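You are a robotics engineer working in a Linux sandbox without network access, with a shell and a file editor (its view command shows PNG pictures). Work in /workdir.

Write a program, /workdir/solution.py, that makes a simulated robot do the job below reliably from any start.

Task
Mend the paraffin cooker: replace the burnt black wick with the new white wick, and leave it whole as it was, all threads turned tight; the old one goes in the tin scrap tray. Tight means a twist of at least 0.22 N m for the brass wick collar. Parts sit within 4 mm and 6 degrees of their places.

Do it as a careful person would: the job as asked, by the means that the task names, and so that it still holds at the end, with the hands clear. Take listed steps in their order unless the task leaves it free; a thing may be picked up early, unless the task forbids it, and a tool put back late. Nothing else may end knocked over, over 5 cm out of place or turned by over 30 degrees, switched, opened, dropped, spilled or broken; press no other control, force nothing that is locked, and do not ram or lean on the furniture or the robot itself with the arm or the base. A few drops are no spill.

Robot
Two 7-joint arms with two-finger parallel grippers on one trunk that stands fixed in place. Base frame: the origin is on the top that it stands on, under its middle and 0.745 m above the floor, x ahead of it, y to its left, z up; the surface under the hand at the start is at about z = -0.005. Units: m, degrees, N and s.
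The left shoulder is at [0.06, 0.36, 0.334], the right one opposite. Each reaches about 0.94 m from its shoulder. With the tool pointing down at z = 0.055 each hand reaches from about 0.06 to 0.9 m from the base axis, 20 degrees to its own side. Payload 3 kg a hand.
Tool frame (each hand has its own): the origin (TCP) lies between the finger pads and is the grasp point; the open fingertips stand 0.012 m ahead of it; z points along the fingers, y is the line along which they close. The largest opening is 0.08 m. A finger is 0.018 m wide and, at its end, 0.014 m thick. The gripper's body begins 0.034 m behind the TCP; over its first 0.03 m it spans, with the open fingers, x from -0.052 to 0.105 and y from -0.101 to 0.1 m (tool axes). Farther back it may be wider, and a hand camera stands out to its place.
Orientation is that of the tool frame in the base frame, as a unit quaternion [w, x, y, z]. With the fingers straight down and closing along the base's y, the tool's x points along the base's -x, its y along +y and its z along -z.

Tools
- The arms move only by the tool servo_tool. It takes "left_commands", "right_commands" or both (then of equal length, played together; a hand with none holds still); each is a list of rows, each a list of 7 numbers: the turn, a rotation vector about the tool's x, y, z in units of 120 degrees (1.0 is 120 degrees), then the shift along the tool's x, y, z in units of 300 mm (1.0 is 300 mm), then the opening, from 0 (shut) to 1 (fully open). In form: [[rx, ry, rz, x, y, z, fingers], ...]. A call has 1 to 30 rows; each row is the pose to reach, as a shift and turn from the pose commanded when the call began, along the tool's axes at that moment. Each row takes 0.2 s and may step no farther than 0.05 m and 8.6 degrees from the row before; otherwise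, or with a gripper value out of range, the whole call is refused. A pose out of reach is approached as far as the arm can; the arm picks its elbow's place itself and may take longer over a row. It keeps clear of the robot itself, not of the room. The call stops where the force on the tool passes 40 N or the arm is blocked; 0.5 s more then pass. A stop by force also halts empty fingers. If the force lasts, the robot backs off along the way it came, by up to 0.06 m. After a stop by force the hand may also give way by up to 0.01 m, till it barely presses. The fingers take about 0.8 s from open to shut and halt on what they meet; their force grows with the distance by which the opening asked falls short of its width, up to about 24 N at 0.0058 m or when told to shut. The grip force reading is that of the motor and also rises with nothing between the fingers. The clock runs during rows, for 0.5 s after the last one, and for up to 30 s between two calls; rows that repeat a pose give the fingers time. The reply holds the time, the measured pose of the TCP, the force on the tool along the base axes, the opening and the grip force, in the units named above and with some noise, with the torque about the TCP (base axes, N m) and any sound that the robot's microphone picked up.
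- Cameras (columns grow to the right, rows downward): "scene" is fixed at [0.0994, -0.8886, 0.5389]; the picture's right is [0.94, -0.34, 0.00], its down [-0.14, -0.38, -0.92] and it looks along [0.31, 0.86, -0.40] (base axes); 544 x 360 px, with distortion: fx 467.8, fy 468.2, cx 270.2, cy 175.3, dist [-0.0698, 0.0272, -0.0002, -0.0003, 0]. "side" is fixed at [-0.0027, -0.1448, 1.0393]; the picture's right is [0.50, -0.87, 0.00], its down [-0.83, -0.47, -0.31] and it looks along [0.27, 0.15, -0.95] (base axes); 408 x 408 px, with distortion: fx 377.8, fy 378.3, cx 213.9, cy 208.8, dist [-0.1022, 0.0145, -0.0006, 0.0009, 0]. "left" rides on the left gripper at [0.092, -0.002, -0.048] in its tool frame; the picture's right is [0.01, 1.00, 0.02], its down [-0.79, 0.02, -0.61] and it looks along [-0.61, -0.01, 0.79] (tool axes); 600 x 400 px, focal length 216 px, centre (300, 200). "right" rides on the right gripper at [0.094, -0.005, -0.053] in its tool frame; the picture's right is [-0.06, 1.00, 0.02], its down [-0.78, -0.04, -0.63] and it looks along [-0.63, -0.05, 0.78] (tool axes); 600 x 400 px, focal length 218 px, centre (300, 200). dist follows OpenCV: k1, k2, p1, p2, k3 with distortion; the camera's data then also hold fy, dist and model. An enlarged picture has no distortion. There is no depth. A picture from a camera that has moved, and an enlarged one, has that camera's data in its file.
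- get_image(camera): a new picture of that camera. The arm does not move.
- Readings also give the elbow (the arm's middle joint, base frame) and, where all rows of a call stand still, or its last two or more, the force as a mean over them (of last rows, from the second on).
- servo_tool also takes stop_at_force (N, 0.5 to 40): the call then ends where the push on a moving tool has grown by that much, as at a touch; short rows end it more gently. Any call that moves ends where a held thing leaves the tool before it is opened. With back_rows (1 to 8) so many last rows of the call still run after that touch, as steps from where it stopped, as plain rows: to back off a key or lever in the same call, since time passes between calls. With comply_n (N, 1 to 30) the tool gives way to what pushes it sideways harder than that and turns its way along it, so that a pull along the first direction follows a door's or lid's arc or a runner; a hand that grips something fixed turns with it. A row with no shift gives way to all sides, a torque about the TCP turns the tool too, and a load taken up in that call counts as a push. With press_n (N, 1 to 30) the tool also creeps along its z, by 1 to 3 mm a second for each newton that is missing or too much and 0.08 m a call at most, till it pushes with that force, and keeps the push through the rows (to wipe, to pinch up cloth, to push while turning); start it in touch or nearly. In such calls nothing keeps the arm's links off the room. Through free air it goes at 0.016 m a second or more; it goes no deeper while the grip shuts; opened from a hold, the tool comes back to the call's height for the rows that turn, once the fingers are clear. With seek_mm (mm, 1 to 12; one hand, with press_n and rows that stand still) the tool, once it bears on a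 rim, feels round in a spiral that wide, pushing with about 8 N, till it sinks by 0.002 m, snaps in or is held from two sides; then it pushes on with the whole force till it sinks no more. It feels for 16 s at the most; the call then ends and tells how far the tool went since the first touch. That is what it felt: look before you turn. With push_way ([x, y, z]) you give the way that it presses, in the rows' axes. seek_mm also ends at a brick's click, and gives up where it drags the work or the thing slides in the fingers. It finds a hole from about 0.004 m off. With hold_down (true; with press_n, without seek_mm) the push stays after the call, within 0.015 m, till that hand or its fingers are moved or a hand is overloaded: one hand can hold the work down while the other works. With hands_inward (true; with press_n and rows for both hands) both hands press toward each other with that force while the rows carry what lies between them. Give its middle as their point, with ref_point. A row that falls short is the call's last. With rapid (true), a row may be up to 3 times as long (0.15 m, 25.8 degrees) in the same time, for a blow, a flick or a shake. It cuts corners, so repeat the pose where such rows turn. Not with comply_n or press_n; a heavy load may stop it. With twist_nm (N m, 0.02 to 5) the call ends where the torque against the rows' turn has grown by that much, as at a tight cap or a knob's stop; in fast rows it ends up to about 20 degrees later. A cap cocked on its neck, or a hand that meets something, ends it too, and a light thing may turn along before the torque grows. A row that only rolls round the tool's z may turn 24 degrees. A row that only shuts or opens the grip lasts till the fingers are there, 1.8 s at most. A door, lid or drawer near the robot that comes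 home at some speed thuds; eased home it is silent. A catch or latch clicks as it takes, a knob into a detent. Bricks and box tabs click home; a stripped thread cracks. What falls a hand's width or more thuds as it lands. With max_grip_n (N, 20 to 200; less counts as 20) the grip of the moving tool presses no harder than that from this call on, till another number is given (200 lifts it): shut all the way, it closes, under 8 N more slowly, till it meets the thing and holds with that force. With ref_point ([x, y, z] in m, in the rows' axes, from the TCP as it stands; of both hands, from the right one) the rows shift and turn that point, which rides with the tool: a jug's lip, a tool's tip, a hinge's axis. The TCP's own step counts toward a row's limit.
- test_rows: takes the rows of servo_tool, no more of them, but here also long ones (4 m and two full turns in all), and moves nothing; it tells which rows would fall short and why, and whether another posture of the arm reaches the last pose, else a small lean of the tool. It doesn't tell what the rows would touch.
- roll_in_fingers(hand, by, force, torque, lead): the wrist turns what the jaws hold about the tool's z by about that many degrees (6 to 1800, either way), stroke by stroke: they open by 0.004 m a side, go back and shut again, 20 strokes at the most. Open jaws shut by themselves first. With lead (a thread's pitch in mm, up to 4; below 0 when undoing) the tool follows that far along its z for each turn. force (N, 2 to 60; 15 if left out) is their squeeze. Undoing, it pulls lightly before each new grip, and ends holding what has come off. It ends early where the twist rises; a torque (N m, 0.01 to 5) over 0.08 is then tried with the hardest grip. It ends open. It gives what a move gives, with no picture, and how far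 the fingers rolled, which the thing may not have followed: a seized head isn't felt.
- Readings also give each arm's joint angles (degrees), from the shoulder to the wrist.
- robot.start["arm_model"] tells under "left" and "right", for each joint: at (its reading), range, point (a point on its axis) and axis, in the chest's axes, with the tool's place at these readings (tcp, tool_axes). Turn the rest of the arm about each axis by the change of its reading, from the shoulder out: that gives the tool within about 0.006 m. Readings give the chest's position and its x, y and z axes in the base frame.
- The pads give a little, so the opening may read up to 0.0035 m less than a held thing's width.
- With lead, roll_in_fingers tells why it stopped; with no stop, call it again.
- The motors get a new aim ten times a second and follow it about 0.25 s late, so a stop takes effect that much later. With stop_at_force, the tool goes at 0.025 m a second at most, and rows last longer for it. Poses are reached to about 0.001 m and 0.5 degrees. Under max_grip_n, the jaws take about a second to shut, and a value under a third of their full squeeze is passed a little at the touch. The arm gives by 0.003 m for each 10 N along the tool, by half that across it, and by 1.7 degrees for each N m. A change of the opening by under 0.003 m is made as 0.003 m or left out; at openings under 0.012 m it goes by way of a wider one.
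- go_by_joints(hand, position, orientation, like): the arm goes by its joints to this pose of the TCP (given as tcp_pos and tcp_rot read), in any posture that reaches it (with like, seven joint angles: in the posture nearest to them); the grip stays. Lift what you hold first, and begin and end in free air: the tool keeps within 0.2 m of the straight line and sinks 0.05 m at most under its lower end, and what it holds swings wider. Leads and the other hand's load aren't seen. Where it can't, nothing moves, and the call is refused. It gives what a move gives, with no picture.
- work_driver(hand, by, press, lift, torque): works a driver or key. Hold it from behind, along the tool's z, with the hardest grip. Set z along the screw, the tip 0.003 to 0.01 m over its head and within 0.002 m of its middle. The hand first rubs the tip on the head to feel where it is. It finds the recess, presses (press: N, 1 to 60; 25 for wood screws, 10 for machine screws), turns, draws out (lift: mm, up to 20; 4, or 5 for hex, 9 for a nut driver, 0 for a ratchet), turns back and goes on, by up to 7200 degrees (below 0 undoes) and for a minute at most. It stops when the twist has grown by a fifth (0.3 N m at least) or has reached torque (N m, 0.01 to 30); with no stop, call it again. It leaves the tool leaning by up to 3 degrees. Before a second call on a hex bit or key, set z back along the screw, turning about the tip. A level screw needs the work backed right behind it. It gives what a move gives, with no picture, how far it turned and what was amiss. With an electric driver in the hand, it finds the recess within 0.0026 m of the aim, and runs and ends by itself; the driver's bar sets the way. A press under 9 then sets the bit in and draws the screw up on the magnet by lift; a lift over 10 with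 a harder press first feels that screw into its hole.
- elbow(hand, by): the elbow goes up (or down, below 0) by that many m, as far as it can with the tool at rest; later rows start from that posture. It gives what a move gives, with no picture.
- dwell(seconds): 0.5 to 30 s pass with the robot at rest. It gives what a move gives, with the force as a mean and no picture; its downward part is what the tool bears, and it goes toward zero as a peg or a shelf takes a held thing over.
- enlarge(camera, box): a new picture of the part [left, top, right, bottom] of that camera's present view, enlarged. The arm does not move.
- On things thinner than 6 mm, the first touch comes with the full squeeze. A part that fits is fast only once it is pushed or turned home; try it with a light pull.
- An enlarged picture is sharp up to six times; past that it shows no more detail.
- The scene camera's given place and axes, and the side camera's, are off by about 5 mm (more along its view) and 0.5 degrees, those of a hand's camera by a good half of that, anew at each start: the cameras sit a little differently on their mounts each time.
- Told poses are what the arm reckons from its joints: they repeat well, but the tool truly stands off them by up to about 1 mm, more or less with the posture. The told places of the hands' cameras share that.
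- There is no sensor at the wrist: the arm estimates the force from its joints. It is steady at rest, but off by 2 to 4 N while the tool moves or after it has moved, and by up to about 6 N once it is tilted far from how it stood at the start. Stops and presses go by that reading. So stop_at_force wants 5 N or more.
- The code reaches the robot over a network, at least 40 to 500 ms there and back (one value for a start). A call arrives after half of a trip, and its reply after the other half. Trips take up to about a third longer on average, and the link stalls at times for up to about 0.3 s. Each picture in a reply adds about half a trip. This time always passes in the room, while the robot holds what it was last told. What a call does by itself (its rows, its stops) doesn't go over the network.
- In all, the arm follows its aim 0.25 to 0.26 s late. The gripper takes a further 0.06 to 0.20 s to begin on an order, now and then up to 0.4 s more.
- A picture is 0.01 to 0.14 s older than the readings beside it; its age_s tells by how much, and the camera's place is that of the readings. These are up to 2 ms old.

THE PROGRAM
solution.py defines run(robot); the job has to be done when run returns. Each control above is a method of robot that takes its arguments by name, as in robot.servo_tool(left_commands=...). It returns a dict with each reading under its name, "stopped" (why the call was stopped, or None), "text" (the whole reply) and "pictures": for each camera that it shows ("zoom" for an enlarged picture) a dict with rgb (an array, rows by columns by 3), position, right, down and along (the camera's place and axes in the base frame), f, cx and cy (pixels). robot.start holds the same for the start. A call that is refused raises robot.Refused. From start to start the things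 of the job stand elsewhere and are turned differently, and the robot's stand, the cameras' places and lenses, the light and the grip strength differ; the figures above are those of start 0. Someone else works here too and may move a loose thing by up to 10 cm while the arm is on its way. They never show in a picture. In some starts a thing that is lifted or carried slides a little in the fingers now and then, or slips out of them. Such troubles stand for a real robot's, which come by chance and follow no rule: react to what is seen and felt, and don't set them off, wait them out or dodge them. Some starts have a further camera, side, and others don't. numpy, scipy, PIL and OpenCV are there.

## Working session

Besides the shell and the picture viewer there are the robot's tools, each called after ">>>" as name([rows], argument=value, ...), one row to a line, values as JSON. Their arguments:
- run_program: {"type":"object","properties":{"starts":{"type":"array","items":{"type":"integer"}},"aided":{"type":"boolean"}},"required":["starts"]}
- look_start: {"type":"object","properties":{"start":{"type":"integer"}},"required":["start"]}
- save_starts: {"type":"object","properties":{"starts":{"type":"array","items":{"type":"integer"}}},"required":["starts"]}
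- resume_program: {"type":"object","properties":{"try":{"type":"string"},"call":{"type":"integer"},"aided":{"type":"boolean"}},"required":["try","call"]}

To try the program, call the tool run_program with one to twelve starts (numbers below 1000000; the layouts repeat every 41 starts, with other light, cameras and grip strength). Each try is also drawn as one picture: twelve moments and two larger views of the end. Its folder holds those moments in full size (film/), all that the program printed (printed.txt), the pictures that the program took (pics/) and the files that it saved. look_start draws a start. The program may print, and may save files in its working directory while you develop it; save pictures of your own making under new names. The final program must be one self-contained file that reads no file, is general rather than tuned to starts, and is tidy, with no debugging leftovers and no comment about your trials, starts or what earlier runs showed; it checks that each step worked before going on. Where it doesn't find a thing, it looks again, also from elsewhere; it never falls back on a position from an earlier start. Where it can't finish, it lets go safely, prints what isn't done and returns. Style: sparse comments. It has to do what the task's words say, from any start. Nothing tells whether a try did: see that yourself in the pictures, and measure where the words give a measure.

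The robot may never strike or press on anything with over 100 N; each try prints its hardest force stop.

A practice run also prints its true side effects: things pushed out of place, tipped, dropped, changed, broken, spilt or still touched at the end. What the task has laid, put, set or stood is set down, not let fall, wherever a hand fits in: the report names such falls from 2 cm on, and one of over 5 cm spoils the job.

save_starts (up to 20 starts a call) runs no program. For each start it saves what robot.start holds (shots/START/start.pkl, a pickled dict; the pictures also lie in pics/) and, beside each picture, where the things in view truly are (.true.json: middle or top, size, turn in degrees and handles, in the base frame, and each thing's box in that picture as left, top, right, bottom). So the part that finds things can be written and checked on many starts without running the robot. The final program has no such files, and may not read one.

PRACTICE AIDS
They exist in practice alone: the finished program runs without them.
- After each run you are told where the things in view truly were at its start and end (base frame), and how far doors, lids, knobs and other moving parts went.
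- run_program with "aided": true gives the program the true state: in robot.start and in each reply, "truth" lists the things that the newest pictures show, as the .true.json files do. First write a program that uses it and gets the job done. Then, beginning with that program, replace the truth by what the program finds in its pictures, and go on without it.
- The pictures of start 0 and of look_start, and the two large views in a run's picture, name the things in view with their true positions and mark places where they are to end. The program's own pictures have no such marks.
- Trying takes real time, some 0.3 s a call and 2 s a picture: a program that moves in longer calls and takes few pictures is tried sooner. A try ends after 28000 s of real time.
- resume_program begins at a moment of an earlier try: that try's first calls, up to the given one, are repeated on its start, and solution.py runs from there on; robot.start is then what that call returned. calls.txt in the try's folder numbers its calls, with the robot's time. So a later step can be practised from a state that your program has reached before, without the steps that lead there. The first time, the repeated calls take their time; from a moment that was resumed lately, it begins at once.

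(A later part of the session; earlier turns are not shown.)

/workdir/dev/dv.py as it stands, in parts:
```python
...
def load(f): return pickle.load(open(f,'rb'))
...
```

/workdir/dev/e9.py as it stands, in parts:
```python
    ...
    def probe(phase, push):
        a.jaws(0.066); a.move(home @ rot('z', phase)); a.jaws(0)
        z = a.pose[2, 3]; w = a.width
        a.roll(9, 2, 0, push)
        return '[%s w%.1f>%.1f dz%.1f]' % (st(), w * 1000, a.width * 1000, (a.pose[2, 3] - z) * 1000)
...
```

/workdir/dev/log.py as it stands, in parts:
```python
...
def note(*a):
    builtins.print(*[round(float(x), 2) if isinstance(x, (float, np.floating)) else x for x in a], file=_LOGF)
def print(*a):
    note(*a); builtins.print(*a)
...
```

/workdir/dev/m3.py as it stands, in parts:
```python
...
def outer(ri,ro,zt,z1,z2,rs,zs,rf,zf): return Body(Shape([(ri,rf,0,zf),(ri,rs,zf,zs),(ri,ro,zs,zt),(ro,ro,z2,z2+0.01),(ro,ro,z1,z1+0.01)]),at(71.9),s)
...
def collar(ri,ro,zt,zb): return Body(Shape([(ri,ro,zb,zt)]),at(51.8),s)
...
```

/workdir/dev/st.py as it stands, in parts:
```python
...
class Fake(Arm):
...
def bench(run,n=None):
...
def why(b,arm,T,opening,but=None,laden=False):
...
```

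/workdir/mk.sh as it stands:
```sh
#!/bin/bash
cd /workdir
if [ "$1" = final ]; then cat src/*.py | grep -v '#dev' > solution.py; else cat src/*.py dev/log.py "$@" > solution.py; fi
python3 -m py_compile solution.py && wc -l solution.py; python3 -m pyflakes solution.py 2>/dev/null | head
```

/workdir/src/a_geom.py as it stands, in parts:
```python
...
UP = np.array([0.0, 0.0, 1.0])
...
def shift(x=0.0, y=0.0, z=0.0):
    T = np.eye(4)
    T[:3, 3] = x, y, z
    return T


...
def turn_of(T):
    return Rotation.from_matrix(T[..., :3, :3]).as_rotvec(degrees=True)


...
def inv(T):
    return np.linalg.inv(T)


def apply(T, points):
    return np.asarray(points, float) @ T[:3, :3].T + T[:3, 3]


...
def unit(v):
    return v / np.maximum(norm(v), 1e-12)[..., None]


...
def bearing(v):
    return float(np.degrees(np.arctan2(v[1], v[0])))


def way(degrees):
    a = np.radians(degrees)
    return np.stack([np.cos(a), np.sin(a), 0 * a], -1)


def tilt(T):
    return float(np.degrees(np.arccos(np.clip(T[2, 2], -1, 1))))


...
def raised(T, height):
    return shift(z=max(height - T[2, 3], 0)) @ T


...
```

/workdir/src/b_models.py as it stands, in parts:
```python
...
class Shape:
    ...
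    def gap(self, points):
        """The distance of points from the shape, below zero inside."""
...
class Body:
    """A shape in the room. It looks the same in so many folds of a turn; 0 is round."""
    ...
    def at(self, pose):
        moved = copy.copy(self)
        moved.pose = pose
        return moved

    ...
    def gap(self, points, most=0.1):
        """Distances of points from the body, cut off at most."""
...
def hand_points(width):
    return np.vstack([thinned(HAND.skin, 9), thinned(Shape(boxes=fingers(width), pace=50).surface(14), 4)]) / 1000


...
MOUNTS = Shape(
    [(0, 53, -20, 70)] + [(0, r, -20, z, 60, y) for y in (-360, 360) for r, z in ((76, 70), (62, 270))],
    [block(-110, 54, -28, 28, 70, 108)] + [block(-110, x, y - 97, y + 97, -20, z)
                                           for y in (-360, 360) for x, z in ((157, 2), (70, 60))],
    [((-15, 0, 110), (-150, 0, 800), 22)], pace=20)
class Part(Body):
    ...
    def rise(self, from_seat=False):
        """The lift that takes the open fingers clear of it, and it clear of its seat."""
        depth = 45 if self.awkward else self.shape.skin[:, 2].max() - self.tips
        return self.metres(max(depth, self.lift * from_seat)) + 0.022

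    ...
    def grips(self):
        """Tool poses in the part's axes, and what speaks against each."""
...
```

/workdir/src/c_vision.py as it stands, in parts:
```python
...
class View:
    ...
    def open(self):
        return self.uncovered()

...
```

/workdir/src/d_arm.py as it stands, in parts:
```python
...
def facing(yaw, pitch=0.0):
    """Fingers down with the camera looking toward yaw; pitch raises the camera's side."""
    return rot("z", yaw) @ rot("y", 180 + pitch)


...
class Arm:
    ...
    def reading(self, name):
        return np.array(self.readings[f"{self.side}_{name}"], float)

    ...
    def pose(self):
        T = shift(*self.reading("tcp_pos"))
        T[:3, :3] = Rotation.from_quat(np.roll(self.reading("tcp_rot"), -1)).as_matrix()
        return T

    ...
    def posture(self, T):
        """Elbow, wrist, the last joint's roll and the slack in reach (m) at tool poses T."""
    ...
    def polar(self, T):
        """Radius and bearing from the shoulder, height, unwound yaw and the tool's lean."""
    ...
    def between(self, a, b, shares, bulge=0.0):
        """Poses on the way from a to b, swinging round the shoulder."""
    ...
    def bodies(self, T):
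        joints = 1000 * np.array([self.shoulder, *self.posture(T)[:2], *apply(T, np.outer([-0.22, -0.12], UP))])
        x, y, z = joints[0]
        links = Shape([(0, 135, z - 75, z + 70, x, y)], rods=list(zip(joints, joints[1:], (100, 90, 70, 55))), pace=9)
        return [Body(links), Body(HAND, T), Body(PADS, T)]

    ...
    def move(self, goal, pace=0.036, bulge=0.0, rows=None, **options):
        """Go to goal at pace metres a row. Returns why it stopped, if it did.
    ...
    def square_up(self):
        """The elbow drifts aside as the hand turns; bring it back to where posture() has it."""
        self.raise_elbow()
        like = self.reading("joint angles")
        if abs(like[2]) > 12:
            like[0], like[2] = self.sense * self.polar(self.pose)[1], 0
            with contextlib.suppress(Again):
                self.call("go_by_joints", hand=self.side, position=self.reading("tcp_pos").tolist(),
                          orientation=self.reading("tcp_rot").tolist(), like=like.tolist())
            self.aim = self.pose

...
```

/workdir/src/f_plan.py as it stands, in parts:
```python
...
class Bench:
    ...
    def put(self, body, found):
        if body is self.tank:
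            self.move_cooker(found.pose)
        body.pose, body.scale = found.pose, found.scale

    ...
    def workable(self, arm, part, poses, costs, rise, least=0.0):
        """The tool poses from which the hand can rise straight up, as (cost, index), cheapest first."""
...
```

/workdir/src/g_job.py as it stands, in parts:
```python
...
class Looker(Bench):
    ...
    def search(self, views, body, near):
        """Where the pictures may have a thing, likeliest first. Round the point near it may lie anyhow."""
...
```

```bash
cd /workdir && grep -n -B22 -m1 "Again burnt wick" runs/025_start36/log.txt | cut -c1-220; echo; grep -n -B12 -m1 "leant" runs/025_start22/log.txt | cut -c1-260; echo; grep -n -B12 -m1 "Lost" runs/025_start22/log.txt | cut -c1-260
```

```text
259-     534.3 l n16 [423.9 537.4 324.3] yaw -50.1 lean 0.2 -0.2 F [ 0.8 -0.6  0. ] tz -0.19 w 79.9 0 el 0.05 sl 0.12 
260-     539.4 l n16 [252.4 590.2 594.1] yaw 49.9 lean -0.1 -0.2 F [ 0.1 -0.8  0.4] tz -0.19 w 79.9 0 el 0.00 sl 0.11 
261-     542.6 r n13 [ 365.1 -340.1  355.1] yaw 11.8 lean 0.0 17.7 F [-2.   0.1  1.5] tz 0.04 w 79.9 0 el 0.03 sl 0.11 
262-     545.8 r n13 [225.9 -95.2 117.6] yaw 73.2 lean 0.2 34.8 F [-0.3 -0.2  1.2] tz 0.00 w 79.9 0 el 0.02 sl 0.11 
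263-  see v52 tank m 0.79 moved [0.  0.8] 0.28 err [-0.   0.3] z 1.4 yaw -0.3 tilt 0 tankyaw -91 rel -114 cz [-0.01, 0.011]
264-     549.3 r n 1 [225.7 -95.2 117.3] yaw 73.1 lean 0.1 34.7 F [-0.5 -0.3 -0.4] tz -0.02 w 52.9 0 el 0.00 sl 0.11 
265-     550.9 r n 5 [225.8 -94.9 108.1] yaw 73.7 lean -0.0 35.2 F [ 0.6  1.1 -0.1] tz 0.03 w 52.9 0 el 0.00 sl 0.11 stop_at_force=9
266-     553.2 r n 9 [226.2 -94.9  76.7] yaw 73.7 lean -0.0 35.2 F [ 2.3  0.7 -0.2] tz -0.23 w 52.9 0 el 0.00 sl 0.11 stop_at_force=9
267-     554.9 r n 1 [226.3 -94.8  76.7] yaw 73.6 lean -0.0 35.2 F [ 2.3  0.6 -0.1] tz -0.24 w 41.2 25 el 0.00 sl 0.11 
268-     558.3 r n14 [226.2 -95.2 132.7] yaw 73.6 lean 0.1 35.1 F [ 0.1 -0.7 -1. ] tz 0.13 w 41.2 25 el 0.00 sl 0.11 stop_at_force=25
269-     563.6 r n19 [164.4 251.9  86.4] yaw -25.5 lean -0.2 34.8 F [1.5 0.4 0.1] tz 0.05 w 41.2 25 el 0.08 sl 0.05 
270-      ! right hand out of reach, approached as far as the arm can: row 1
271-REFUSED it found no way there; nothing moved
272-     565.8 r n 3 [164.6 251.7  62. ] yaw -25.9 lean -0.0 34.8 F [-1.2  3.1  1. ] tz 0.10 w 41.2 25 el 0.09 sl 0.05 
273-     566.5 r n 1 [164.7 251.7  62.4] yaw -25.9 lean -0.0 34.8 F [-1.2  3.2  0.9] tz 0.11 w 41.2 25 el 0.09 sl 0.05 stop_at_force=8
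274-  held v53 m 0.79 slip [-0.2  0.5 -0. ] [-0.  -0.2 -0. ] err [1.1 0.1] z 1.2 tilt 0
275-  see v53 tray m 0.92 moved [-0.9  2.3] -0.14 err [0.4 2.3] z 1.4 yaw 0.1 tilt 0
276-     568.5 r n 4 [163.6 254.   57.7] yaw -25.9 lean 0.1 35.3 F [-1.8  2.   0. ] tz 0.04 w 41.2 25 el 0.09 sl 0.05 stop_at_force=8
277-      ! right hand out of reach, approached as far as the arm can: row 3 (row 3: the arm would meet the robot's body; short by 0.003 m and 0.0 degrees)
278-     569.7 r n21 [163.7 253.9  57.7] yaw -25.9 lean 0.1 35.3 F [-1.8  2.   0. ] tz 0.05 w 41.2 25 el 0.09 sl 0.05 stop_at_force=7
279-  held v54 m 0.81 slip [0.1 0.2 0.1] [ 0. -0.  0.] err [1.  0.5] z 0.6 tilt 0
280-down burnt wick [-0.471  0.188 36.102] 0.18 
281:Again burnt wick Again [] carry/lower/balk 570

123-  see v40 tank m 0.83 moved [-0.   0.2] -0.13 err [0.1 1.5] z -0.2 yaw -0.2 tilt 0 tankyaw -70 rel 0 cz [0.047, 0.066]
124-     444.4 r n 1 [221.1 -96.6 170.3] yaw 110.2 lean -0.1 13.9 F [0.4 1.7 1.5] tz 0.06 w 21.8 0 el 0.00 sl 0.04 
125-     446.4 r n 5 [220.4 -95.3 160.9] yaw 110.2 lean -0.1 13.9 F [-0.3  1.1  2.5] tz 0.00 w 21.8 0 el 0.00 sl 0.04 stop_at_force=9
126-     449.3 r n10 [221.  -96.6 124.8] yaw 110.2 lean -0.1 14.1 F [0.9 0.8 1.1] tz 0.06 w 21.8 0 el 0.00 sl 0.03 stop_at_force=9
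127-     450.7 r n 1 [221.  -96.5 124.8] yaw 110.2 lean -0.1 13.9 F [0.9 1.  0.9] tz 0.05 w 5.4 29 el 0.00 sl 0.03 
128-     455.8 r n21 [220.6 -96.4 216.4] yaw 110.2 lean -0.1 13.9 F [ 0.8  1.4 -0.2] tz -0.08 w 5.7 29 el 0.00 sl 0.05 stop_at_force=25
129-     459.8 r n 6 [220.3 -96.3 296.3] yaw 110.2 lean -0.1 13.9 F [1.5 1.8 0.6] tz -0.27 w 5.7 29 el 0.00 sl 0.09 
130-     464.6 r n20 [ 349.1 -280.9  295.5] yaw 47.3 lean 0.4 14.0 F [0.4 1.4 0.2] tz 0.06 w 5.7 28 el 0.05 sl 0.09 
131-     471.0 r n20 [ 495.3 -589.2  296.3] yaw -14.8 lean 0.2 14.1 F [ 2.3  0.  -0.2] tz 0.19 w 5.7 28 el 0.00 sl 0.12 
132-     475.8 r n11 [ 495.8 -588.7   95.6] yaw -14.8 lean 0.2 14.1 F [2.6 0.4 0. ] tz 0.30 w 5.7 29 el 0.04 sl 0.10 
133-  held v41 m 0.89 slip [-0.6  0.1  0.7] [ 0.  -0.6  0. ] err [ 1.1 -0.1] z -0.4 yaw 0.2 tilt 0
134-     479.9 r n 4 [ 495.6 -588.5   91.1] yaw -14.8 lean 0.3 14.4 F [ 2.2 -0.3  0.3] tz 0.25 w 5.7 29 el 0.01 sl 0.10 stop_at_force=8
135:      ! the right forearm leant on something, up to 44 N | hardest press of base, trunk or arm so far: 44 N | stopped in row 23 (right hand): the arm was blocked (forearm on something outside)

76-  see v26 flame spreader m 0.88 moved [-0.9 -0.8] 0.0 err [ 0.1 -0.8] z -1.1 tilt 0
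77-== casing None right 14 [ 0.445 -0.575]  0 -> 0 52
78-     266.0 r n 6 [ 269.9 -551.3  165.9] yaw -90.4 lean -0.1 20.9 F [-0.2  2.4  1. ] tz 0.16 w 79.6 0 el 0.02 sl 0.04 
79-     270.1 r n16 [ 303.8 -325.7  168.7] yaw 10.1 lean -0.4 17.8 F [0.3 1.5 0. ] tz 0.19 w 79.6 0 el 0.03 sl 0.01 
80-     274.2 r n16 [220.3 -97.2 172.1] yaw 110.3 lean 0.0 14.1 F [1.  1.5 1.7] tz -0.07 w 79.6 0 el 0.06 sl 0.04 
81-  see v27 tank m 0.83 moved [-0.5  0.2] -0.11 err [0.1 1.3] z -0.5 yaw -0.1 tilt 0 tankyaw -70 rel 0 cz [0.047, 0.066]
82-     278.5 r n 1 [219.8 -97.3 171.8] yaw 110.2 lean 0.1 14.0 F [1.3 1.6 2.5] tz 0.07 w 22.1 0 el 0.02 sl 0.04 
83-     280.4 r n 5 [221.9 -96.7 161. ] yaw 110.2 lean 0.0 14.1 F [1.9 2.4 2.4] tz -0.07 w 22.1 0 el 0.01 sl 0.04 stop_at_force=9
84-     283.3 r n10 [220.9 -96.5 125. ] yaw 110.2 lean 0.0 14.1 F [2.3 1.1 2.1] tz 0.00 w 22.1 0 el 0.01 sl 0.03 stop_at_force=9
85-     284.8 r n 1 [220.9 -96.4 125.1] yaw 110.2 lean 0.1 14.0 F [2.1 1.3 2.1] tz -0.01 w 5.4 29 el 0.01 sl 0.03 
86-      ! stopped in row 9 (right hand): the held thing left the tool
87-     287.3 r n21 [221.  -96.1 162.5] yaw 110.2 lean 0.1 14.0 F [ 1.9  1.7 -0.2] tz -0.20 w 0.0 22 el 0.02 sl 0.04 stop_at_force=25
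88:Again casing Lost [] carry/take/creep/move/play/send 287
```

```bash
cd /workdir && grep -n -B5 -A3 -m1 "passed its limit" runs/025_start16/log.txt | cut -c1-200; echo; grep -n -B5 -A3 -m1 "passed its limit" runs/022_start15/log.txt | cut -c1-200; echo; sed -n 135,150p runs/025_start22/log.txt | cut -c1-220; grep -E "^cooker|^overview" runs/025_start*/log.txt | cut -c1-200
```

```text
542-    1243.8 r n 2 [345.4 200.2  49.3] yaw -0.3 lean 0.0 0.0 F [ 0.2 -0.7  0.3] tz 0.18 w 80.1 0 el 0.04 sl 0.04 
543-  see v111 collar m 0.8 moved [0.2 0. ] 0.0 err [-0.2  0.4] z -0.2 tilt 0
544-    1245.8 r n 1 [345.9 200.2  48.9] yaw -0.3 lean 0.0 0.0 F [0.5 0.  0.8] tz 0.19 w 69.0 0 el 0.04 sl 0.04 
545-    1247.7 r n 5 [346.1 200.5  38.9] yaw 0.2 lean -0.0 0.1 F [-0.7 -0.2  1.8] tz 0.20 w 69.0 0 el 0.04 sl 0.04 stop_at_force=9
546-    1250.4 r n 9 [344.8 200.8   8.4] yaw 0.2 lean -0.0 0.1 F [-0.4  0.6  1. ] tz 0.03 w 69.0 0 el 0.04 sl 0.04 stop_at_force=9
547:      ! stopped in row 1 (right hand): the force on the tool passed its limit at 40 N (the readings are from after the stop)
548-    1251.6 r n 1 [344.7 200.6   8.3] yaw 0.2 lean 0.1 0.1 F [ 1.5  0.3 -0.6] tz 0.06 w 58.1 28 el 0.04 sl 0.04 
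549-    1255.0 r n11 [344.9 200.5  49.1] yaw 0.2 lean -0.1 0.1 F [ 0.4  0.3 -1.8] tz -0.09 w 58.1 28 el 0.04 sl 0.04 stop_at_force=25
550-    1256.9 r n 5 [344.2 150.   48.8] yaw 0.2 lean -0.1 0.1 F [ 0.8  2.3 -1.5] tz 0.14 w 58.1 28 el 0.04 sl 0.05 

461-     755.6 l n 2 [ 395.8 -218.3   64.3] yaw -4.4 lean 0.1 -0.1 F [ 0.1 -0.3 -0.7] tz 0.09 w 65.5 0 el 0.03 sl 0.05 stop_at_force=15
462-     756.7 l n 3 [ 396.2 -218.2   60.6] yaw -4.7 lean -0.0 -0.1 F [ 1.3 -1.3  0.4] tz 0.19 w 65.5 0 el 0.03 sl 0.05 stop_at_force=10
463-     758.4 l n 1 [ 396.1 -218.    60.7] yaw -4.7 lean -0.0 -0.1 F [0.7 4.4 6.1] tz 0.27 w 53.6 35 el 0.03 sl 0.05 
464-     761.2 l n11 [ 396.4 -218.7   60.8] yaw -16.6 lean -0.0 -0.1 F [ 1.5 -1.2 -2.1] tz 0.08 w 53.6 35 el 0.04 sl 0.06 
465-stroke 12.0 12.39 None
466:      ! stopped in row 1 (left hand): the force on the tool passed its limit at 40 N (the readings are from after the stop)
467-     762.4 l n 1 [ 396.2 -217.8   60.6] yaw -16.8 lean 0.1 -0.0 F [ 2.1 -2.6 -0.4] tz 0.13 w 64.8 0 el 0.04 sl 0.06 
468-     763.4 l n 2 [ 396.2 -217.4   64.3] yaw -16.8 lean 0.1 -0.0 F [ 0.4 -0.3 -1.5] tz -0.06 w 64.8 0 el 0.04 sl 0.06 
469-     764.2 l n 1 [ 396.2 -218.2   64.8] yaw -4.6 lean 0.1 0.1 F [-0.4 -1.3  0.8] tz -0.03 w 64.8 0 el 0.03 sl 0.05 stop_at_force=15

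      ! the right forearm leant on something, up to 44 N | hardest press of base, trunk or arm so far: 44 N | stopped in row 23 (right hand): the arm was blocked (forearm on something outside)
     485.4 r n23 [ 501.9 -589.3   58.4] yaw -14.7 lean -0.2 13.7 F [1.  0.6 0.5] tz 0.05 w 5.7 29 el 0.01 sl 0.09 stop_at_force=7
  held v42 m 0.89 slip [-0.1 -0.  -0.1] [ 0.   0.1 -0. ] err [0.8 0. ] z -1.0 yaw 0.3 tilt 1
down casing [ 7.235 -1.005  7.012] 0.76 
Again casing Again [] carry/lower/balk 485
      ! the right forearm leant on something, up to 14 N | hardest press of base, trunk or arm so far: 44 N
     489.2 r n10 [ 500.9 -589.8   94.5] yaw -14.8 lean -0.2 13.9 F [ 0.7  1.1 -0.1] tz 0.05 w 5.7 30 el 0.01 sl 0.10 
== casing None right 14 [ 0.445 -0.575]  1 -> 0 125
      ! hardest press of base, trunk or arm so far: 44 N
     493.6 r n17 [ 418.8 -620.4   96.5] yaw -119.7 lean 0.1 14.3 F [0.5 1.3 0.4] tz 0.07 w 5.7 29 el 0.02 sl 0.05 
      ! hardest press of base, trunk or arm so far: 44 N
  held v43 m 0.86 slip [ 0.1 -0.1 -0. ] [ 0.  0. -0.] err [0.5 0.1] z -0.4 yaw 0.3 tilt 0
      ! hardest press of base, trunk or arm so far: 44 N
     497.5 r n 4 [ 418.9 -620.2   91.9] yaw -119.7 lean 0.2 14.3 F [-0.1  2.   1.2] tz 0.20 w 5.7 29 el 0.01 sl 0.05 stop_at_force=8
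      ! hardest press of base, trunk or arm so far: 44 N
     503.0 r n23 [ 419.2 -620.6   51. ] yaw -120.2 lean -0.1 14.2 F [1.  1.  0.7] tz 0.18 w 5.7 29 el 0.00 sl 0.04 stop_at_force=7
runs/025_start10/log.txt:overview 0.61 0.71
runs/025_start10/log.txt:cooker 0.65 -0.42 -0.72 [np.float64(0.8781125265997584), np.float64(0.7798153174098927), np.float64(0.41622431935520215)]
runs/025_start11/log.txt:overview 0.64 0.74
runs/025_start11/log.txt:cooker 0.68 -0.43 -0.54 [np.float64(0.8702583169569331), np.float64(0.606827493471809), np.float64(0.4125960055315157)]
runs/025_start14/log.txt:overview 0.66 0.74
runs/025_start14/log.txt:cooker 0.66 -0.27 -0.53 [np.float64(0.7170980280493515), np.float64(0.7645732634878855), np.float64(0.568512144660116)]
runs/025_start16/log.txt:overview 0.62 0.68
runs/025_start16/log.txt:cooker 0.64 -0.12 0.14 [np.float64(0.632189827396427), np.float64(0.609183891053388), np.float64(0.6551413624040108)]
runs/025_start21/log.txt:overview 0.66 0.7
runs/025_start21/log.txt:cooker 0.67 0.16 0.68 [np.float64(0.40660393377252635), np.float64(0.7514360999348069), np.float64(0.8748966452936389)]
runs/025_start22/log.txt:overview 0.64 0.74
runs/025_start22/log.txt:cooker 0.65 -0.03 0.31 [np.float64(0.6989298628090775), np.float64(0.7344372733251141), np.float64(0.5885499010979001)]
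runs/025_start23/log.txt:overview 0.61 0.71
runs/025_start23/log.txt:cooker 0.64 -0.27 -0.36 [np.float64(0.806192899402864), np.float64(0.6344389480440595), np.float64(0.47023733820616875)]
runs/025_start36/log.txt:overview 0.63 0.68
runs/025_start36/log.txt:cooker 0.64 -0.56 -0.49 [np.float64(0.6726821588383949), np.float64(0.7397533750262605), np.float64(0.6147180484724009)]
```

View /workdir/runs/025_start22/film.png

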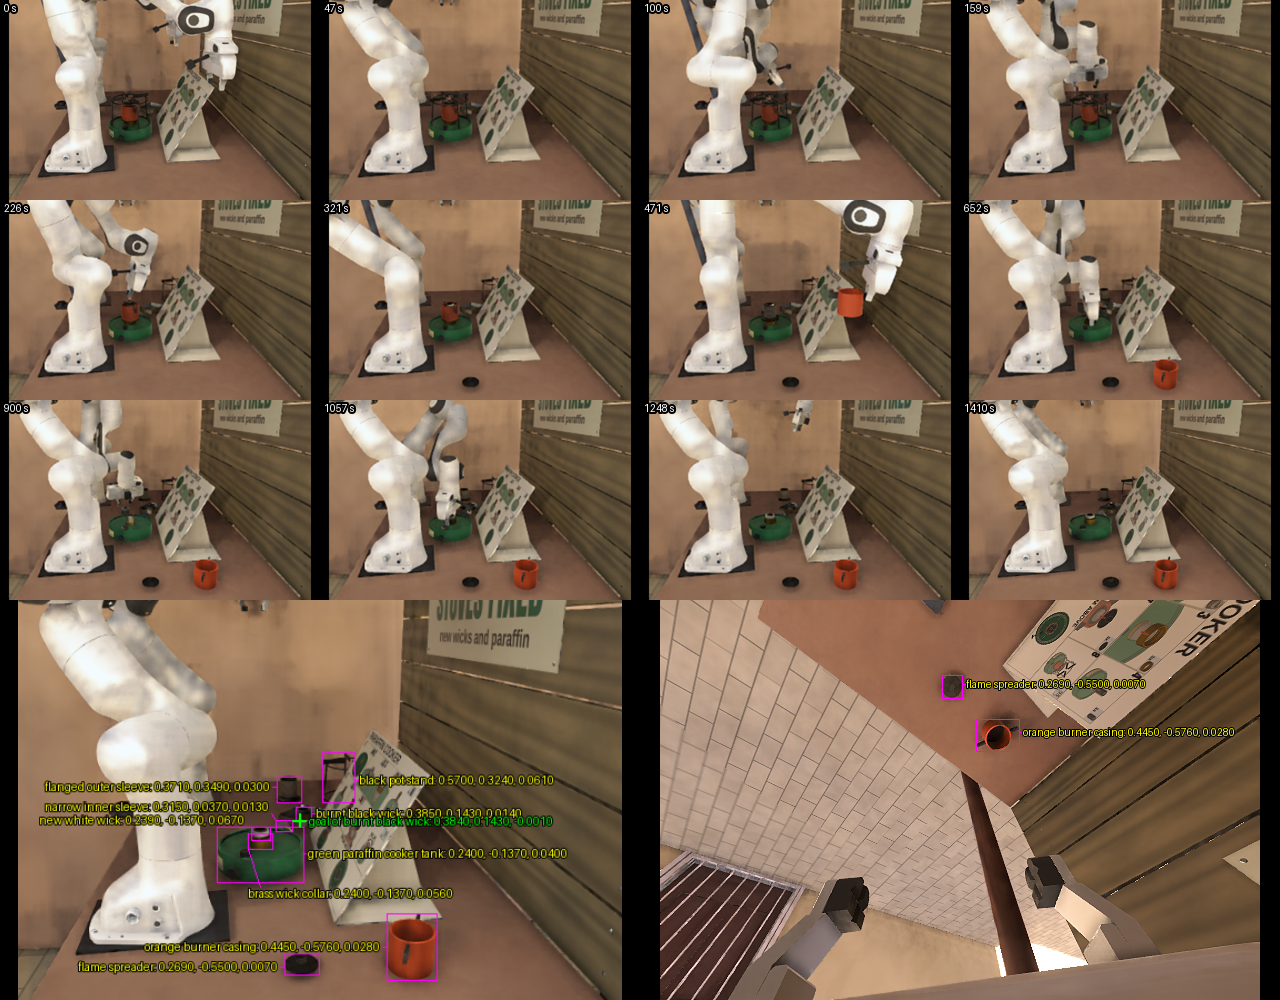

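```bash
cd /workdir/dev && export OMP_NUM_THREADS=1 && grep -E "^== burnt" ../runs/025_start36/log.txt | cut -c1-100 | tail -4; grep -h -o "row [0-9]*: the [a-z' ]*" ../runs/02*/log.txt | sed 's/row [0-9]*: //' | sort | uniq -c; grep -l "would meet" ../runs/*/log.txt; cat > t1.py <<'E'
from st import *
b=bench('025_start22',42); a=b.arm; T=a.pose
el,wr,_,_=a.posture(T); side=unit(np.cross(UP,wr-a.shoulder))
print(why(b,a,T,0.022,b.load), a.reading('joint angles'))
for back in (0,0.05,0.1,0.15,0.2):
    print(back,[round(float(b.leaflet.gap((wr+back*unit(el-wr)+s*side)[None],0.3)[0]),3) for s in (0,0.05,0.075,0.1)])
b=bench('025_start11'); a=b.arm
print(a.polar(a.pose), why(b,a,a.pose,b.collar.opening,b.collar))
for z in (0.06,0.1,0.15,0.2,0.3): print(z, why(b,a,shift(z=z)@a.pose,b.collar.opening,b.collar), a.posture(shift(z=z)@a.pose)[2:])
b=bench('025_start16',70); a=b.arms[0]; c=b.collar; c.awkward=False; b.put(c,c.at(shift(0.611,0.439,b.level))); g,d=c.grips()
for G in g[::2]: print(round(bearing((c.pose@G)[:,0])), why(b,a,c.pose@G,c.opening,c))
E
python3 t1.py
```

```text
== burnt wick tray right 35 [0.167 0.247]  1 -> 0 112
== burnt wick None right 35 [0.395 0.2  ]  0 -> 0 113
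== burnt wick tray right 35 [0.165 0.254]  0 -> 0 116
== burnt wick tray right 35 [0.167 0.247]  1 -> 0 118
     16 the arm would meet the robot's body
../runs/013_start103/log.txt
../runs/013_start43/log.txt
../runs/013_start45/log.txt
../runs/013_start47/log.txt
../runs/013_start48/log.txt
../runs/013_start50/log.txt
../runs/013_start55/log.txt
../runs/013_start57/log.txt
../runs/013_start63/log.txt
../runs/013_start70/log.txt
../runs/013_start77/log.txt
../runs/013_start93/log.txt
../runs/014_start27/log.txt
../runs/014_start8/log.txt
../runs/024_start1/log.txt
../runs/025_start11/log.txt
../runs/025_start36/log.txt
LEAFLET[ 33 103 -34] 26 LEAFLETL4 30 HANDL0 45 [-21.3  25.7  -5.4 127.1  -0.4  40.7 -11.3]
0 [0.13, 0.082, 0.059, 0.036]
0.05 [0.135, 0.088, 0.067, 0.049]
0.1 [0.156, 0.117, 0.102, 0.091]
0.15 [0.188, 0.157, 0.146, 0.139]
0.2 [0.226, 0.202, 0.194, 0.188]
[   0.5315  -75.8879   -0.2637 -220.7498    0.0676   -0.1474] FITTINGS[-9 48 12] 8 WICK[ 0 34 12] 9 TANK[ 0 34 12] 11
0.06 arm[  33  103 -110] -1 armL6 27 WICK[ 0 34 12] 36 (np.float64(99.91125827034102), np.float64(0.05208874172965898))
0.1 arm[  33  103 -110] -19 armL6 27 HANDL0 45 (np.float64(99.90452465911721), np.float64(0.05209547534088278))
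0.15 arm[  33  103 -110] -19 armL5 32 HANDL0 45 (np.float64(99.89781373252373), np.float64(0.05210218626747627))
0.2 arm[  33  103 -110] -19 armL5 32 HANDL0 45 (np.float64(99.89242516238573), np.float64(0.052107574837614266))
0.3 arm[ 33 103 -34] -18 HANDL0 45 PADSL0 45 (np.float64(99.8840506532859), np.float64(0.052115949346714104))
180 wallL -13 wall -7 table 3
-150 wall -40 wallL -13 table 3
-120 wall -60 wallL -13 OUTER[113  16 -51] -5
-90 wall -58 wallL -13 table 3
-60 wall -55 wallL -13 slack -5
-30 wall -62 slack -21 wallL -13
0 wall -67 wallL -13 table 3
30 wall -53 wallL -13 table 3
60 wall -60 wallL -13 table 3
90 wall -58 wallL -13 table 3
120 wall -55 wallL -13 OUTER[ -33 -103  -53] 2
150 wall -25 wallL -13 table 3
```

```bash
cd /workdir && grep -E "^== burnt" runs/025_start36/log.txt | wc -l; grep -A12 "^== burnt wick tray right 35 \[0.167 0.247\]  1 -> 0 118" runs/025_start36/log.txt | cut -c1-170; for r in 024_start1 025_start11 014_start27 014_start8; do grep -A1 -m2 "would meet" runs/$r/log.txt | cut -c1-200; done; cat dev/q6.py
```

```text
20
== burnt wick tray right 35 [0.167 0.247]  1 -> 0 118
     918.6 r n 5 [165.9 246.5  63.3] yaw -40.7 lean -0.1 35.6 F [-0.5  2.6 -0.1] tz -0.07 w 39.8 24 el 0.09 sl 0.02 
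  held v103 m 0.78 slip [ 0.1 -0.1  0.1] [ 0.  -0.1  0. ] err [1.3 0.9] z 0.5 tilt 0
  see v103 tray m 0.92 moved [ 0.2 -0.2] 0.03 err [0.4 2.4] z 1.4 yaw 0.0 tilt 0
     920.6 r n 4 [166.1 246.7  58.5] yaw -40.6 lean -0.0 35.5 F [-0.5  3.   1.9] tz -0.04 w 39.8 26 el 0.09 sl 0.02 stop_at_force=8
     925.4 r n21 [167.  246.5  22.5] yaw -40.7 lean -0.0 35.4 F [-1.1  1.5  0.5] tz -0.02 w 39.8 25 el 0.10 sl 0.01 stop_at_force=7
  held v104 m 0.64 slip [ 0.1 -0.1  0. ] [0.  0.2 0. ] err [ 1.4 -0.1] z 0.7 tilt 0
down burnt wick [ 0.328  0.042 -0.059] 0.24 
     926.8 r n 1 [167.  246.4  22.4] yaw -41.2 lean -0.0 35.3 F [-1.2  1.9  1. ] tz 0.06 w 52.7 0 el 0.10 sl 0.01 
     928.5 r n 6 [166.7 246.1  72.9] yaw -41.2 lean -0.1 35.4 F [-1.3  2.5  0.4] tz -0.17 w 52.7 0 el 0.09 sl 0.02 
     929.7 r n 1 [166.7 246.1  72.7] yaw -41.2 lean -0.0 35.3 F [-1.2  2.6  0.4] tz -0.17 w 79.7 0 el 0.09 sl 0.02 
  see v105 burnt wick m 0.73 moved [0.2 0.3] 0.0 err [1.2 0.2] z 0.9 tilt 0
== new wick tank left 28 [ 0.226 -0.095]  0 -> 0 121
      ! right hand out of reach, approached as far as the arm can: row 13 (row 13: the arm would meet the robot's body; short by 0.003 m and 3.0 degrees)
    1058.2 r n15 [ 111.  -259.9  343.5] yaw 8.4 lean -0.2 35.8 F [ 1.4  0.2 -0.9] tz -0.10 w 79.6 0 el 0.05 sl 0.04 
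      ! right hand out of reach, approached as far as the arm can: row 2 (row 2: the arm would meet the robot's body; short by 0.008 m and 0.0 degrees)
     114.2 r n 4 [115.   56.  176.5] yaw 150.1 lean -0.2 18.0 F [ 0.2 -1.7 -1.3] tz 0.17 w 79.9 0 el 0.02 sl 0.10 
--
      ! right hand out of reach, approached as far as the arm can: row 11 (row 11: the arm would meet the robot's body; short by 0.004 m and 6.0 degrees)
     118.2 r n15 [108.4  83.7 151.1] yaw 214.1 lean 0.2 5.3 F [ 0.  -1.3 -0.2] tz 0.11 w 79.9 0 el 0.01 sl 0.05 
      ! ["left hand out of reach, approached as far as the arm can: row 23 (row 23: the arm would meet the robot's body; short by 0.009 m and 0.0 degrees)", 'stops so far: 1, the hardest at 40 N']
     546.8 l n24 [ 230.6 -291.    57.6] yaw -14.4 lean 0.2 -0.1 F [-0.6 -1.2 -0.5] tz 0.13 w 79.8 0 el 0.14 sl 0.05 
--
      ! ["left hand out of reach, approached as far as the arm can: row 3 (row 3: the arm would meet the robot's body; short by 0.025 m and 0.0 degrees)", 'stops so far: 1, the hardest at 40 N']
     552.2 l n 5 [ 228.3 -293.2   91.9] yaw -14.9 lean 0.2 -0.3 F [-1.  -1.9  0.3] tz 0.26 w 79.8 0 el 0.14 sl 0.05 
      ! ['left hand out of reach, approached as far as the arm can: row 21 (row 21: the arm would meet the other arm; short by 0.004 m and 0.0 degrees)']
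     273.1 l n22 [ 229.5 -181.9  208.9] yaw -58.0 lean -0.2 0.3 F [-0.2  1.7 -0.3] tz -0.12 w 49.6 26 el 0.03 sl 0.09 stop_at_force=25
      ! ['left hand out of reach, approached as far as the arm can: row 2 (row 2: the arm would meet the other arm; short by 0.01 m and 0.0 degrees)']
     274.9 l n 3 [ 229.4 -181.9  208.8] yaw -58.0 lean -0.2 0.3 F [-0.2  1.5 -0.3] tz -0.12 w 49.6 26 el 0.03 sl 0.09 
from st import *
np.set_printoptions(precision=2)
rec,rd=load('../runs/023_start9/rec.pkl'); a=Fake('left',rd); m=rd['arm_model']['left']; ch=np.array(rd['chest position'])
P=np.array(m['point'])+ch; AX=np.array(m['axis']); at=np.array(m['at']); T0=shift(*(m['tcp']+ch)); T0[:3,:3]=np.array(m['tool_axes']).T
def fk(q):
    T=np.eye(4); ps=[]; ax=[]
    for p,x,d in zip(P,AX,q-at):
        ps.append(apply(T,p)); ax.append(T[:3,:3]@x); T=T@about(p,turn(x*d))
    return T@T0,np.array(ps),np.array(ax)
def follow(q,poses,w=np.ones(7)):
    q=q.copy()
    for G in list(poses)+[poses[-1]]:
        for s in (0.5,1):
            T,ps,ax=fk(q); J=np.vstack([np.cross(ax,T[:3,3]-ps).T,ax.T])
            e=np.r_[(G-T)[:3,3],np.radians(turn_of(G@inv(T)))]
            q+=s*np.degrees(w*(np.linalg.pinv(J*w)@e))
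    return q
def side(el,T):
    e,wr=a.posture(T)[:2]; return round(float(dot(el-e,np.cross(UP,unit((wr-a.shoulder)*[1,1,0])))),3)
if __name__=='__main__':
  for kind,q,poses,q1,el,T in rec[:30]:
    s='%-6s %s dev %6.3f'%(kind,np.round(q1).astype(int),side(el,T))
    if kind=='play':
        qp=follow(q,poses); s+=' pred %6.3f n%d'%(side(fk(qp)[1][3],T),len(poses))
    if kind=='joints': s+=' t %.1f mid %.3f'%(poses,norm((fk((q+q1)/2)[0]-fk(q)[0])[:3,3]))
    print(s)
```

```bash
cd /workdir && cat > dev/probe.py <<'E'
def run(robot):
    readings = dict(robot.start)
    arms = [Arm(robot, side, readings) for side in ("left", "right")]
    rng = np.random.default_rng(int(abs(readings['left_tcp_pos'][0]) * 1e4)); out = []
    for arm in arms:
        a = np.sign(arm.shoulder[1]) * 30
        arm.move(raised(arm.pose, 0.5), rows=18)
        arm.move(shift(*arm.shoulder + 0.3 * way(a) + 0.26 * UP) @ facing(a), rows=18)
    for arm in arms:
        n = 0
        while n < 350:
            T = shift(rng.uniform(0.02, 0.3), rng.uniform(-0.4, 0.4), 0.015) @ facing(rng.uniform(0, 360), rng.choice([0, 0, 14, 28, 42]))
            col = np.array([shift(z=z) @ T for z in np.linspace(0.3, 0, 21)])
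            if arm.posture(col)[3].min() < 0.005: continue
            poses = np.concatenate([arm.between(arm.aim, col[0], np.linspace(0, 1, 10)[1:]), col])
            steps = inv(arm.aim) @ poses
            rows = [[*map(float, np.r_[turn_of(s) / 120, s[:3, 3] / 0.3]), 0.7] for s in steps]
            try:
                r = robot.test_rows(**{arm.side + '_commands': rows})
                if not n: note({k: v for k, v in r.items() if k != 'truth'})
                out.append((arm.side, poses, r['text']))
            except robot.Refused as e:
                out.append((arm.side, poses, 'REF ' + str(e)))
            n += 1
    pickle.dump((out, {k: v for k, v in readings.items() if k != 'pictures'}), open('probe.pkl', 'wb'))
E
./mk.sh dev/probe.py
```

```text
1940 solution.py
```

>>> run_program(starts=[36], aided=true)

```text
start 36: the program ran to its end; ended at 77 s after 707 calls; force stops 0; side effects: none; picture: runs/026_start36/film.png
truly, at the start (base frame, m): green paraffin cooker tank middle [0.226, -0.095, 0.036], turned -91.0 degrees; new white wick middle [0.287, 0.25, 0.006], turned 18.0 degrees; flanged outer sleeve middle [0.226, -0.095, 0.101], turned -91.0 degrees; orange burner casing middle [0.226, -0.095, 0.101], turned -91.0 degrees; flame spreader middle [0.226, -0.095, 0.144], turned -91.0 degrees; black pot stand middle [0.226, -0.095, 0.109], turned -91.0 degrees; brass wick collar middle [0.226, -0.095, 0.054], turned -91.0 degrees; tin scrap tray top [0.164, 0.252, -0.006], turned -161.0 degrees; paraffin cooker leaflet middle [0.545, -0.103, 0.113], turned -79.0 degrees
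truly, at the end (base frame, m): green paraffin cooker tank middle [0.226, -0.095, 0.036], turned -91.0 degrees; new white wick middle [0.287, 0.25, 0.006], turned 18.0 degrees; flanged outer sleeve middle [0.226, -0.095, 0.101], turned -91.0 degrees; orange burner casing middle [0.226, -0.095, 0.101], turned -91.0 degrees; flame spreader middle [0.226, -0.095, 0.144], turned -91.0 degrees; black pot stand middle [0.226, -0.095, 0.109], turned -91.0 degrees; brass wick collar middle [0.226, -0.095, 0.054], turned -91.0 degrees; tin scrap tray top [0.164, 0.252, -0.006], turned -161.0 degrees
```

```bash
cd /workdir && ./mk.sh >/dev/null; cd dev && export OMP_NUM_THREADS=1 && cat > t2.py <<'E'
from st import *
import re,collections
out,rd=load('../runs/026_start36/probe.pkl')
print(collections.Counter(re.sub(r'[-\d., ]+\d','#',t)[:260] for _,_,t in out).most_common(8))
print([t for _,_,t in out if 'body' in t][:2])
E
python3 t2.py | cut -c1-3000
```

```text
[('every row is in reach', 250), ('right hand would fall short: row# (row#: the arm would meet the other arm; short by# m and# degrees; no clear posture reaches the last pose from here)', 63), ('left hand would fall short: row# (row#: the arm would meet the other arm; short by# m and# degrees; no clear posture reaches the last pose from here)', 54), ("left hand would fall short: row# (row#: the arm would meet the robot's body; short by# m and# degrees; no clear posture reaches the last pose from here)", 41), ("right hand would fall short: row# (row#: the arm would meet the robot's body; short by# m and# degrees; no clear posture reaches the last pose from here)", 41), ("left hand would fall short: row# (row#: the arm would meet the robot's body; short by# m and# degrees; no clear posture reaches the last pose from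 here; it does with the tool turned by [#] degrees about the base axes)", 40), ("left hand would fall short: row# (row#: the arm would meet the robot's body; short by# m and# degrees; another posture of the arm reaches the last pose)", 35), ("right hand would fall short: row# (row#: the arm would meet the robot's body; short by# m and# degrees; another posture of the arm reaches the last pose)", 34)]
["left hand would fall short: row 9, 10, 11, 12, 13, 14, 15, 16, 17, 18, 19, 20, 21, 22, 23, 24, 25, 26, 27, 28, 29, 30 (row 9: the arm would meet the robot's body; short by 0.025 m and 98.0 degrees; no clear posture reaches the last pose from here; it does with the tool turned by [-3.0, 15.0, 0.0] degrees about the base axes)", "left hand would fall short: row 8, 9, 10, 11, 12, 13, 14, 15, 16, 17, 18, 19, 20, 21, 22, 23, 24, 25, 26, 27, 28, 29, 30 (row 8: the arm would meet the robot's body; short by 0.033 m and 107.0 degrees; no clear posture reaches the last pose from here)"]
```

```bash
cd /workdir/dev && export OMP_NUM_THREADS=1 && cat > t2.py <<'E'
from st import *
import re,collections
out,rd=load('../runs/026_start36/probe.pkl')
arms={h:Fake(h,rd) for h in ('left','right')}
cloud=hand_points(0.056); M=Body(MOUNTS)
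def gaps(a,T):
    o=[x for x in arms.values() if x is not a][0]; p=apply(T,cloud); links=apply(T,np.outer([-0.13,-0.23],UP)); el,wr=a.posture(T)[:2]
    links=np.vstack([np.linspace(el,wr,5),links]); girth=np.array([0.085]*5+[0.055,0.06])
    g=M.gap(p,0.2); idle=o.bodies(o.pose)
    return g.min(),(M.gap(links,0.3)-girth).min(),min(b.gap(p,0.2).min() for b in idle),min((b.gap(links,0.3)-girth).min() for b in idle),p[g.argmin()],cloud[g.argmin()]
if __name__=='__main__':
  rows=[]; oks=[]
  for side,poses,t in out:
    m=re.search(r'\(row (\d+): ([^;]*);',t); a=arms[side]
    if m and int(m[1])>10:
        T=poses[int(m[1])-1]; g=gaps(a,T); rows.append((m[2][-12:],min(g[0],g[1],g[2]-0.012,g[3]-0.012),side[0],(T[:3,3]*1000).round().astype(int),round(a.polar(T)[3]),round(a.polar(T)[5]),np.round(np.array(g[:4])*1000).astype(int),(g[4]*1000).round().astype(int),(g[5]*1000).round().astype(int)))
  for r in sorted(rows,key=lambda r:(r[0],-r[1])):
    if r[1]>-0.005: print(r[0],*r[2:])
  print(len(rows))
E
python3 t2.py | cut -c1-200
```

```text
he other arm r [ 95 106 300] 19 14 [ 68 103  14  65] [  5  58 363] [113 -16 -37]
robot's body r [ 88 101 180] 71 0 [48 43 67 66] [ 36   0 217] [113  16 -37]
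robot's body l [  34 -133  255] -80 0 [32 21 41 32] [ -2 -25 292] [113 -16 -37]
robot's body l [ 75 -98 180] -109 0 [18 32 71 68] [-11 -33 214] [  33 -103  -34]
robot's body r [191 304  45] -31 42 [20 99 79 29] [132 321 148] [113 -16 -37]
robot's body r [196 329  45] 0 42 [ 16 104  79  34] [137 345 148] [113  16 -37]
robot's body r [138  15 270] 146 42 [36 14 63 66] [ -1 -14 330] [ -33  103 -110]
robot's body l [  50 -144  240] -95 0 [73 35 27 26] [ 44 -30 277] [113 -16 -37]
robot's body r [ 55  64 150] 86 0 [ 15  12 111 101] [-32  37 203] [ 33  84 -53]
robot's body l [ 77 -97 180] -23 0 [18 33 21 69] [-21 -37 217] [113  16 -37]
robot's body r [ 96  57 135] 136 0 [  5  42  89 110] [  0   7 169] [-33 103 -34]
robot's body r [ 41   2 135] 50 42 [  3  66 106  57] [ -1  17 132] [ 9 42 12]
robot's body l [ 77 -59 285] -125 28 [16 28 50 14] [-25 -25 307] [ -16 -103  -34]
robot's body l [ 81 -64 150] -130 0 [  1  32  84 102] [ -9 -10 184] [ -16 -103  -34]
robot's body l [ 84 -33 195] -114 14 [  0  34 115  81] [-20 -14 224] [ -16 -103  -34]
robot's body l [119  50 165] -135 42 [  1  -1 144 111] [-23  12 254] [ -36  -73 -152]
robot's body l [ 30 131 120] -51 42 [ -1  57 200 183] [-12  19 137] [ -33 -103  -53]
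robot's body l [ 72 -10 255] -98 28 [ -2  41 125  57] [-30   2 293] [  16 -103  -34]
robot's body r [ 53 -70 270] 69 42 [ -3  71 173 100] [-30   1 284] [-16 103 -34]
robot's body l [ 71 -76 165] -50 0 [-4 26 63 89] [-14   0 202] [113 -16 -37]
robot's body r [82 52 45] -17 28 [ -4  34 138 147] [50 -7 91] [ 33 -66 -34]
robot's body r [212 316  60] -32 28 [13 81 75  8] [133 346 146] [113 -16 -37]
robot's body l [49 67 90] -9 42 [ -4  60 194 215] [ 50  16 100] [  0 -49 -13]
robot's body r [ 28  56 300] 51 0 [-5 22 94 99] [-44  -7 337] [ 94  16 -37]
69
```

```bash
cd /workdir/dev && export OMP_NUM_THREADS=1 && grep -E "inner sleeve" ../runs/025_start22/log.txt | cut -c1-170 | tail -12; cat > t3.py <<'E'
from st import *
b=bench('025_start22'); c=b.parts[4]; print(c.middle,c.pose[:3,2],[ (p.name,p.rests,p.steady) for p in b.parts])
c.awkward=True; g,d=c.grips(); print(len(g))
import collections
for a in b.arms:
    w=list(b.workable(a,c,c.pose@g,d,c.rise()))
    print(a.side,len(w),sorted(collections.Counter((round(tilt(g[k])),round(g[k][2,0])) for _,k in w).items()))
    seen=set()
    for G in g:
        key=(round(tilt(G)),np.sign(G[2,0]))
        if key[0]%20==0 and key not in seen and G[2,3]>0.05: seen.add(key); print('   ',key,why(b,a,c.pose@G,c.opening,c))
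E
python3 t3.py | cut -c1-420
```

```text
  confirm inner sleeve [] m 0 [ 407. -103.   24.] tilt 111 scale 0.99 err [  92.5 -139.9] z 7.6 tilt 90
search inner sleeve [(0.54, [384.0, -327.0, 15.0], 159), (0.54, [383.0, -306.0, 16.0], 28), (0.4, [314.0, 24.0, 27.0], 4)] 233
search inner sleeve [(0.54, [384.0, -327.0, 15.0], 159), (0.54, [383.0, -306.0, 16.0], 28), (0.52, [383.0, -325.0, 17.0], 160)] 247
search inner sleeve [(0.54, [384.0, -327.0, 15.0], 159), (0.54, [383.0, -306.0, 16.0], 28), (0.52, [315.0, 38.0, 15.0], 37)] 284
  confirm inner sleeve [] m 0 [ 384. -327.   15.] tilt 159 scale 0.99 err [  68.6 -363.8] z -9.1 tilt 90
  confirm inner sleeve [] m 0 [ 383. -306.   16.] tilt 28 scale 0.99 err [  68.  -342.7] z -5.6 tilt 90
search inner sleeve [(0.37, [377.0, -323.0, 16.0], 160), (0.25, [322.0, 33.0, 14.0], 26), (0.16, [23.0, 72.0, 27.0], 20)] 290
search inner sleeve [(0.42, [314.0, 36.0, 11.0], 87), (0.37, [377.0, -323.0, 16.0], 160), (0.25, [322.0, 33.0, 14.0], 26)] 303
search inner sleeve [(0.42, [314.0, 36.0, 11.0], 87), (0.41, [382.0, 133.0, 28.0], 69), (0.37, [377.0, -323.0, 16.0], 160)] 327
  confirm inner sleeve [100, 101, 102] m 0.53 [315.  38.  12.] tilt 90 scale 0.99 err [0.2 0.6] z 5.8 tilt 90
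Stopped: no hand can move the inner sleeve.
Not done: fit the inner sleeve; fit the outer sleeve; fit the casing; fit the flame spreader; fit the pot stand.
[0.314  0.0362 0.0113] [ 0.0561 -0.9972  0.0503] [('pot stand', array([  0,  89, 180]), np.float64(38.25)), ('flame spreader', array([  0, 147, 180]), np.float64(62.25)), ('casing', array([  0,  90, 180]), np.float64(33.75)), ('outer sleeve', array([  0, 102, 180]), np.float64(48.75)), ('inner sleeve', array([  0,  90, 180]), np.float64(16.5)), ('collar', array([  0,  90, 180]), np.float64(53.25)), ('burnt wick', arr
254
left 0 []
    (160, np.float64(1.0)) table -72 TANKL5 -44 TANK[ 33 103 -91] -25
    (140, np.float64(1.0)) table -40 TANK[ 75  16 -80] -20 LEAFLET[   0 -103  -72] -17
    (120, np.float64(1.0)) TANK[113  16 -66] -25 LEAFLET[ 33 -84 -34] -17 table -0
    (100, np.float64(1.0)) LEAFLET[   0 -103  -34] -16 TANK[113   0 -37] -9 slack -5
    (80, np.float64(1.0)) LEAFLET[  16 -103  -34] -17 slack -7 table 4
    (80, np.float64(-1.0)) LEAFLET[-16 103 -34] -17 slack -7 TRAY[113   0 -37] 4
    (100, np.float64(-1.0)) LEAFLET[  0 103 -34] -16 table 5 TANK[-52 -25 -36] 7
    (120, np.float64(-1.0)) LEAFLET[-33  84 -34] -17 TANK[-52 -25 -54] -5 table 3
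    (140, np.float64(-1.0)) TANK[-52 -25 -72] -18 LEAFLET[  0 103 -72] -17 TANKL5 -7
    (160, np.float64(-1.0)) TANKL5 -44 TANK[ -33 -103  -91] -25 LEAFLET[  16  103 -110] -17
right 0 []
    (160, np.float64(1.0)) slack -172 TANKL4 -88 table -72
    (140, np.float64(1.0)) slack -108 TANKL4 -48 HANDL5 -42
    (120, np.float64(1.0)) HANDL5 -69 slack -51 PADSL5 -47
    (100, np.float64(1.0)) HANDL5 -92 armL6 -91 PADSL5 -44
    (80, np.float64(1.0)) armL4 -100 HANDL5 -92 HAND[ -36  -54 -152] -39
    (80, np.float64(-1.0)) armL4 -100 HANDL5 -92 PADSL5 -29
    (100, np.float64(-1.0)) HANDL5 -92 armL6 -91 PADSL5 -44
    (120, np.float64(-1.0)) HANDL5 -69 slack -51 PADSL5 -47
    (140, np.float64(-1.0)) slack -108 HAND[113   0 -80] -48 TANKL4 -48
    (160, np.float64(-1.0)) slack -172 TANKL4 -88 HAND[113 -16 -80] -43
```

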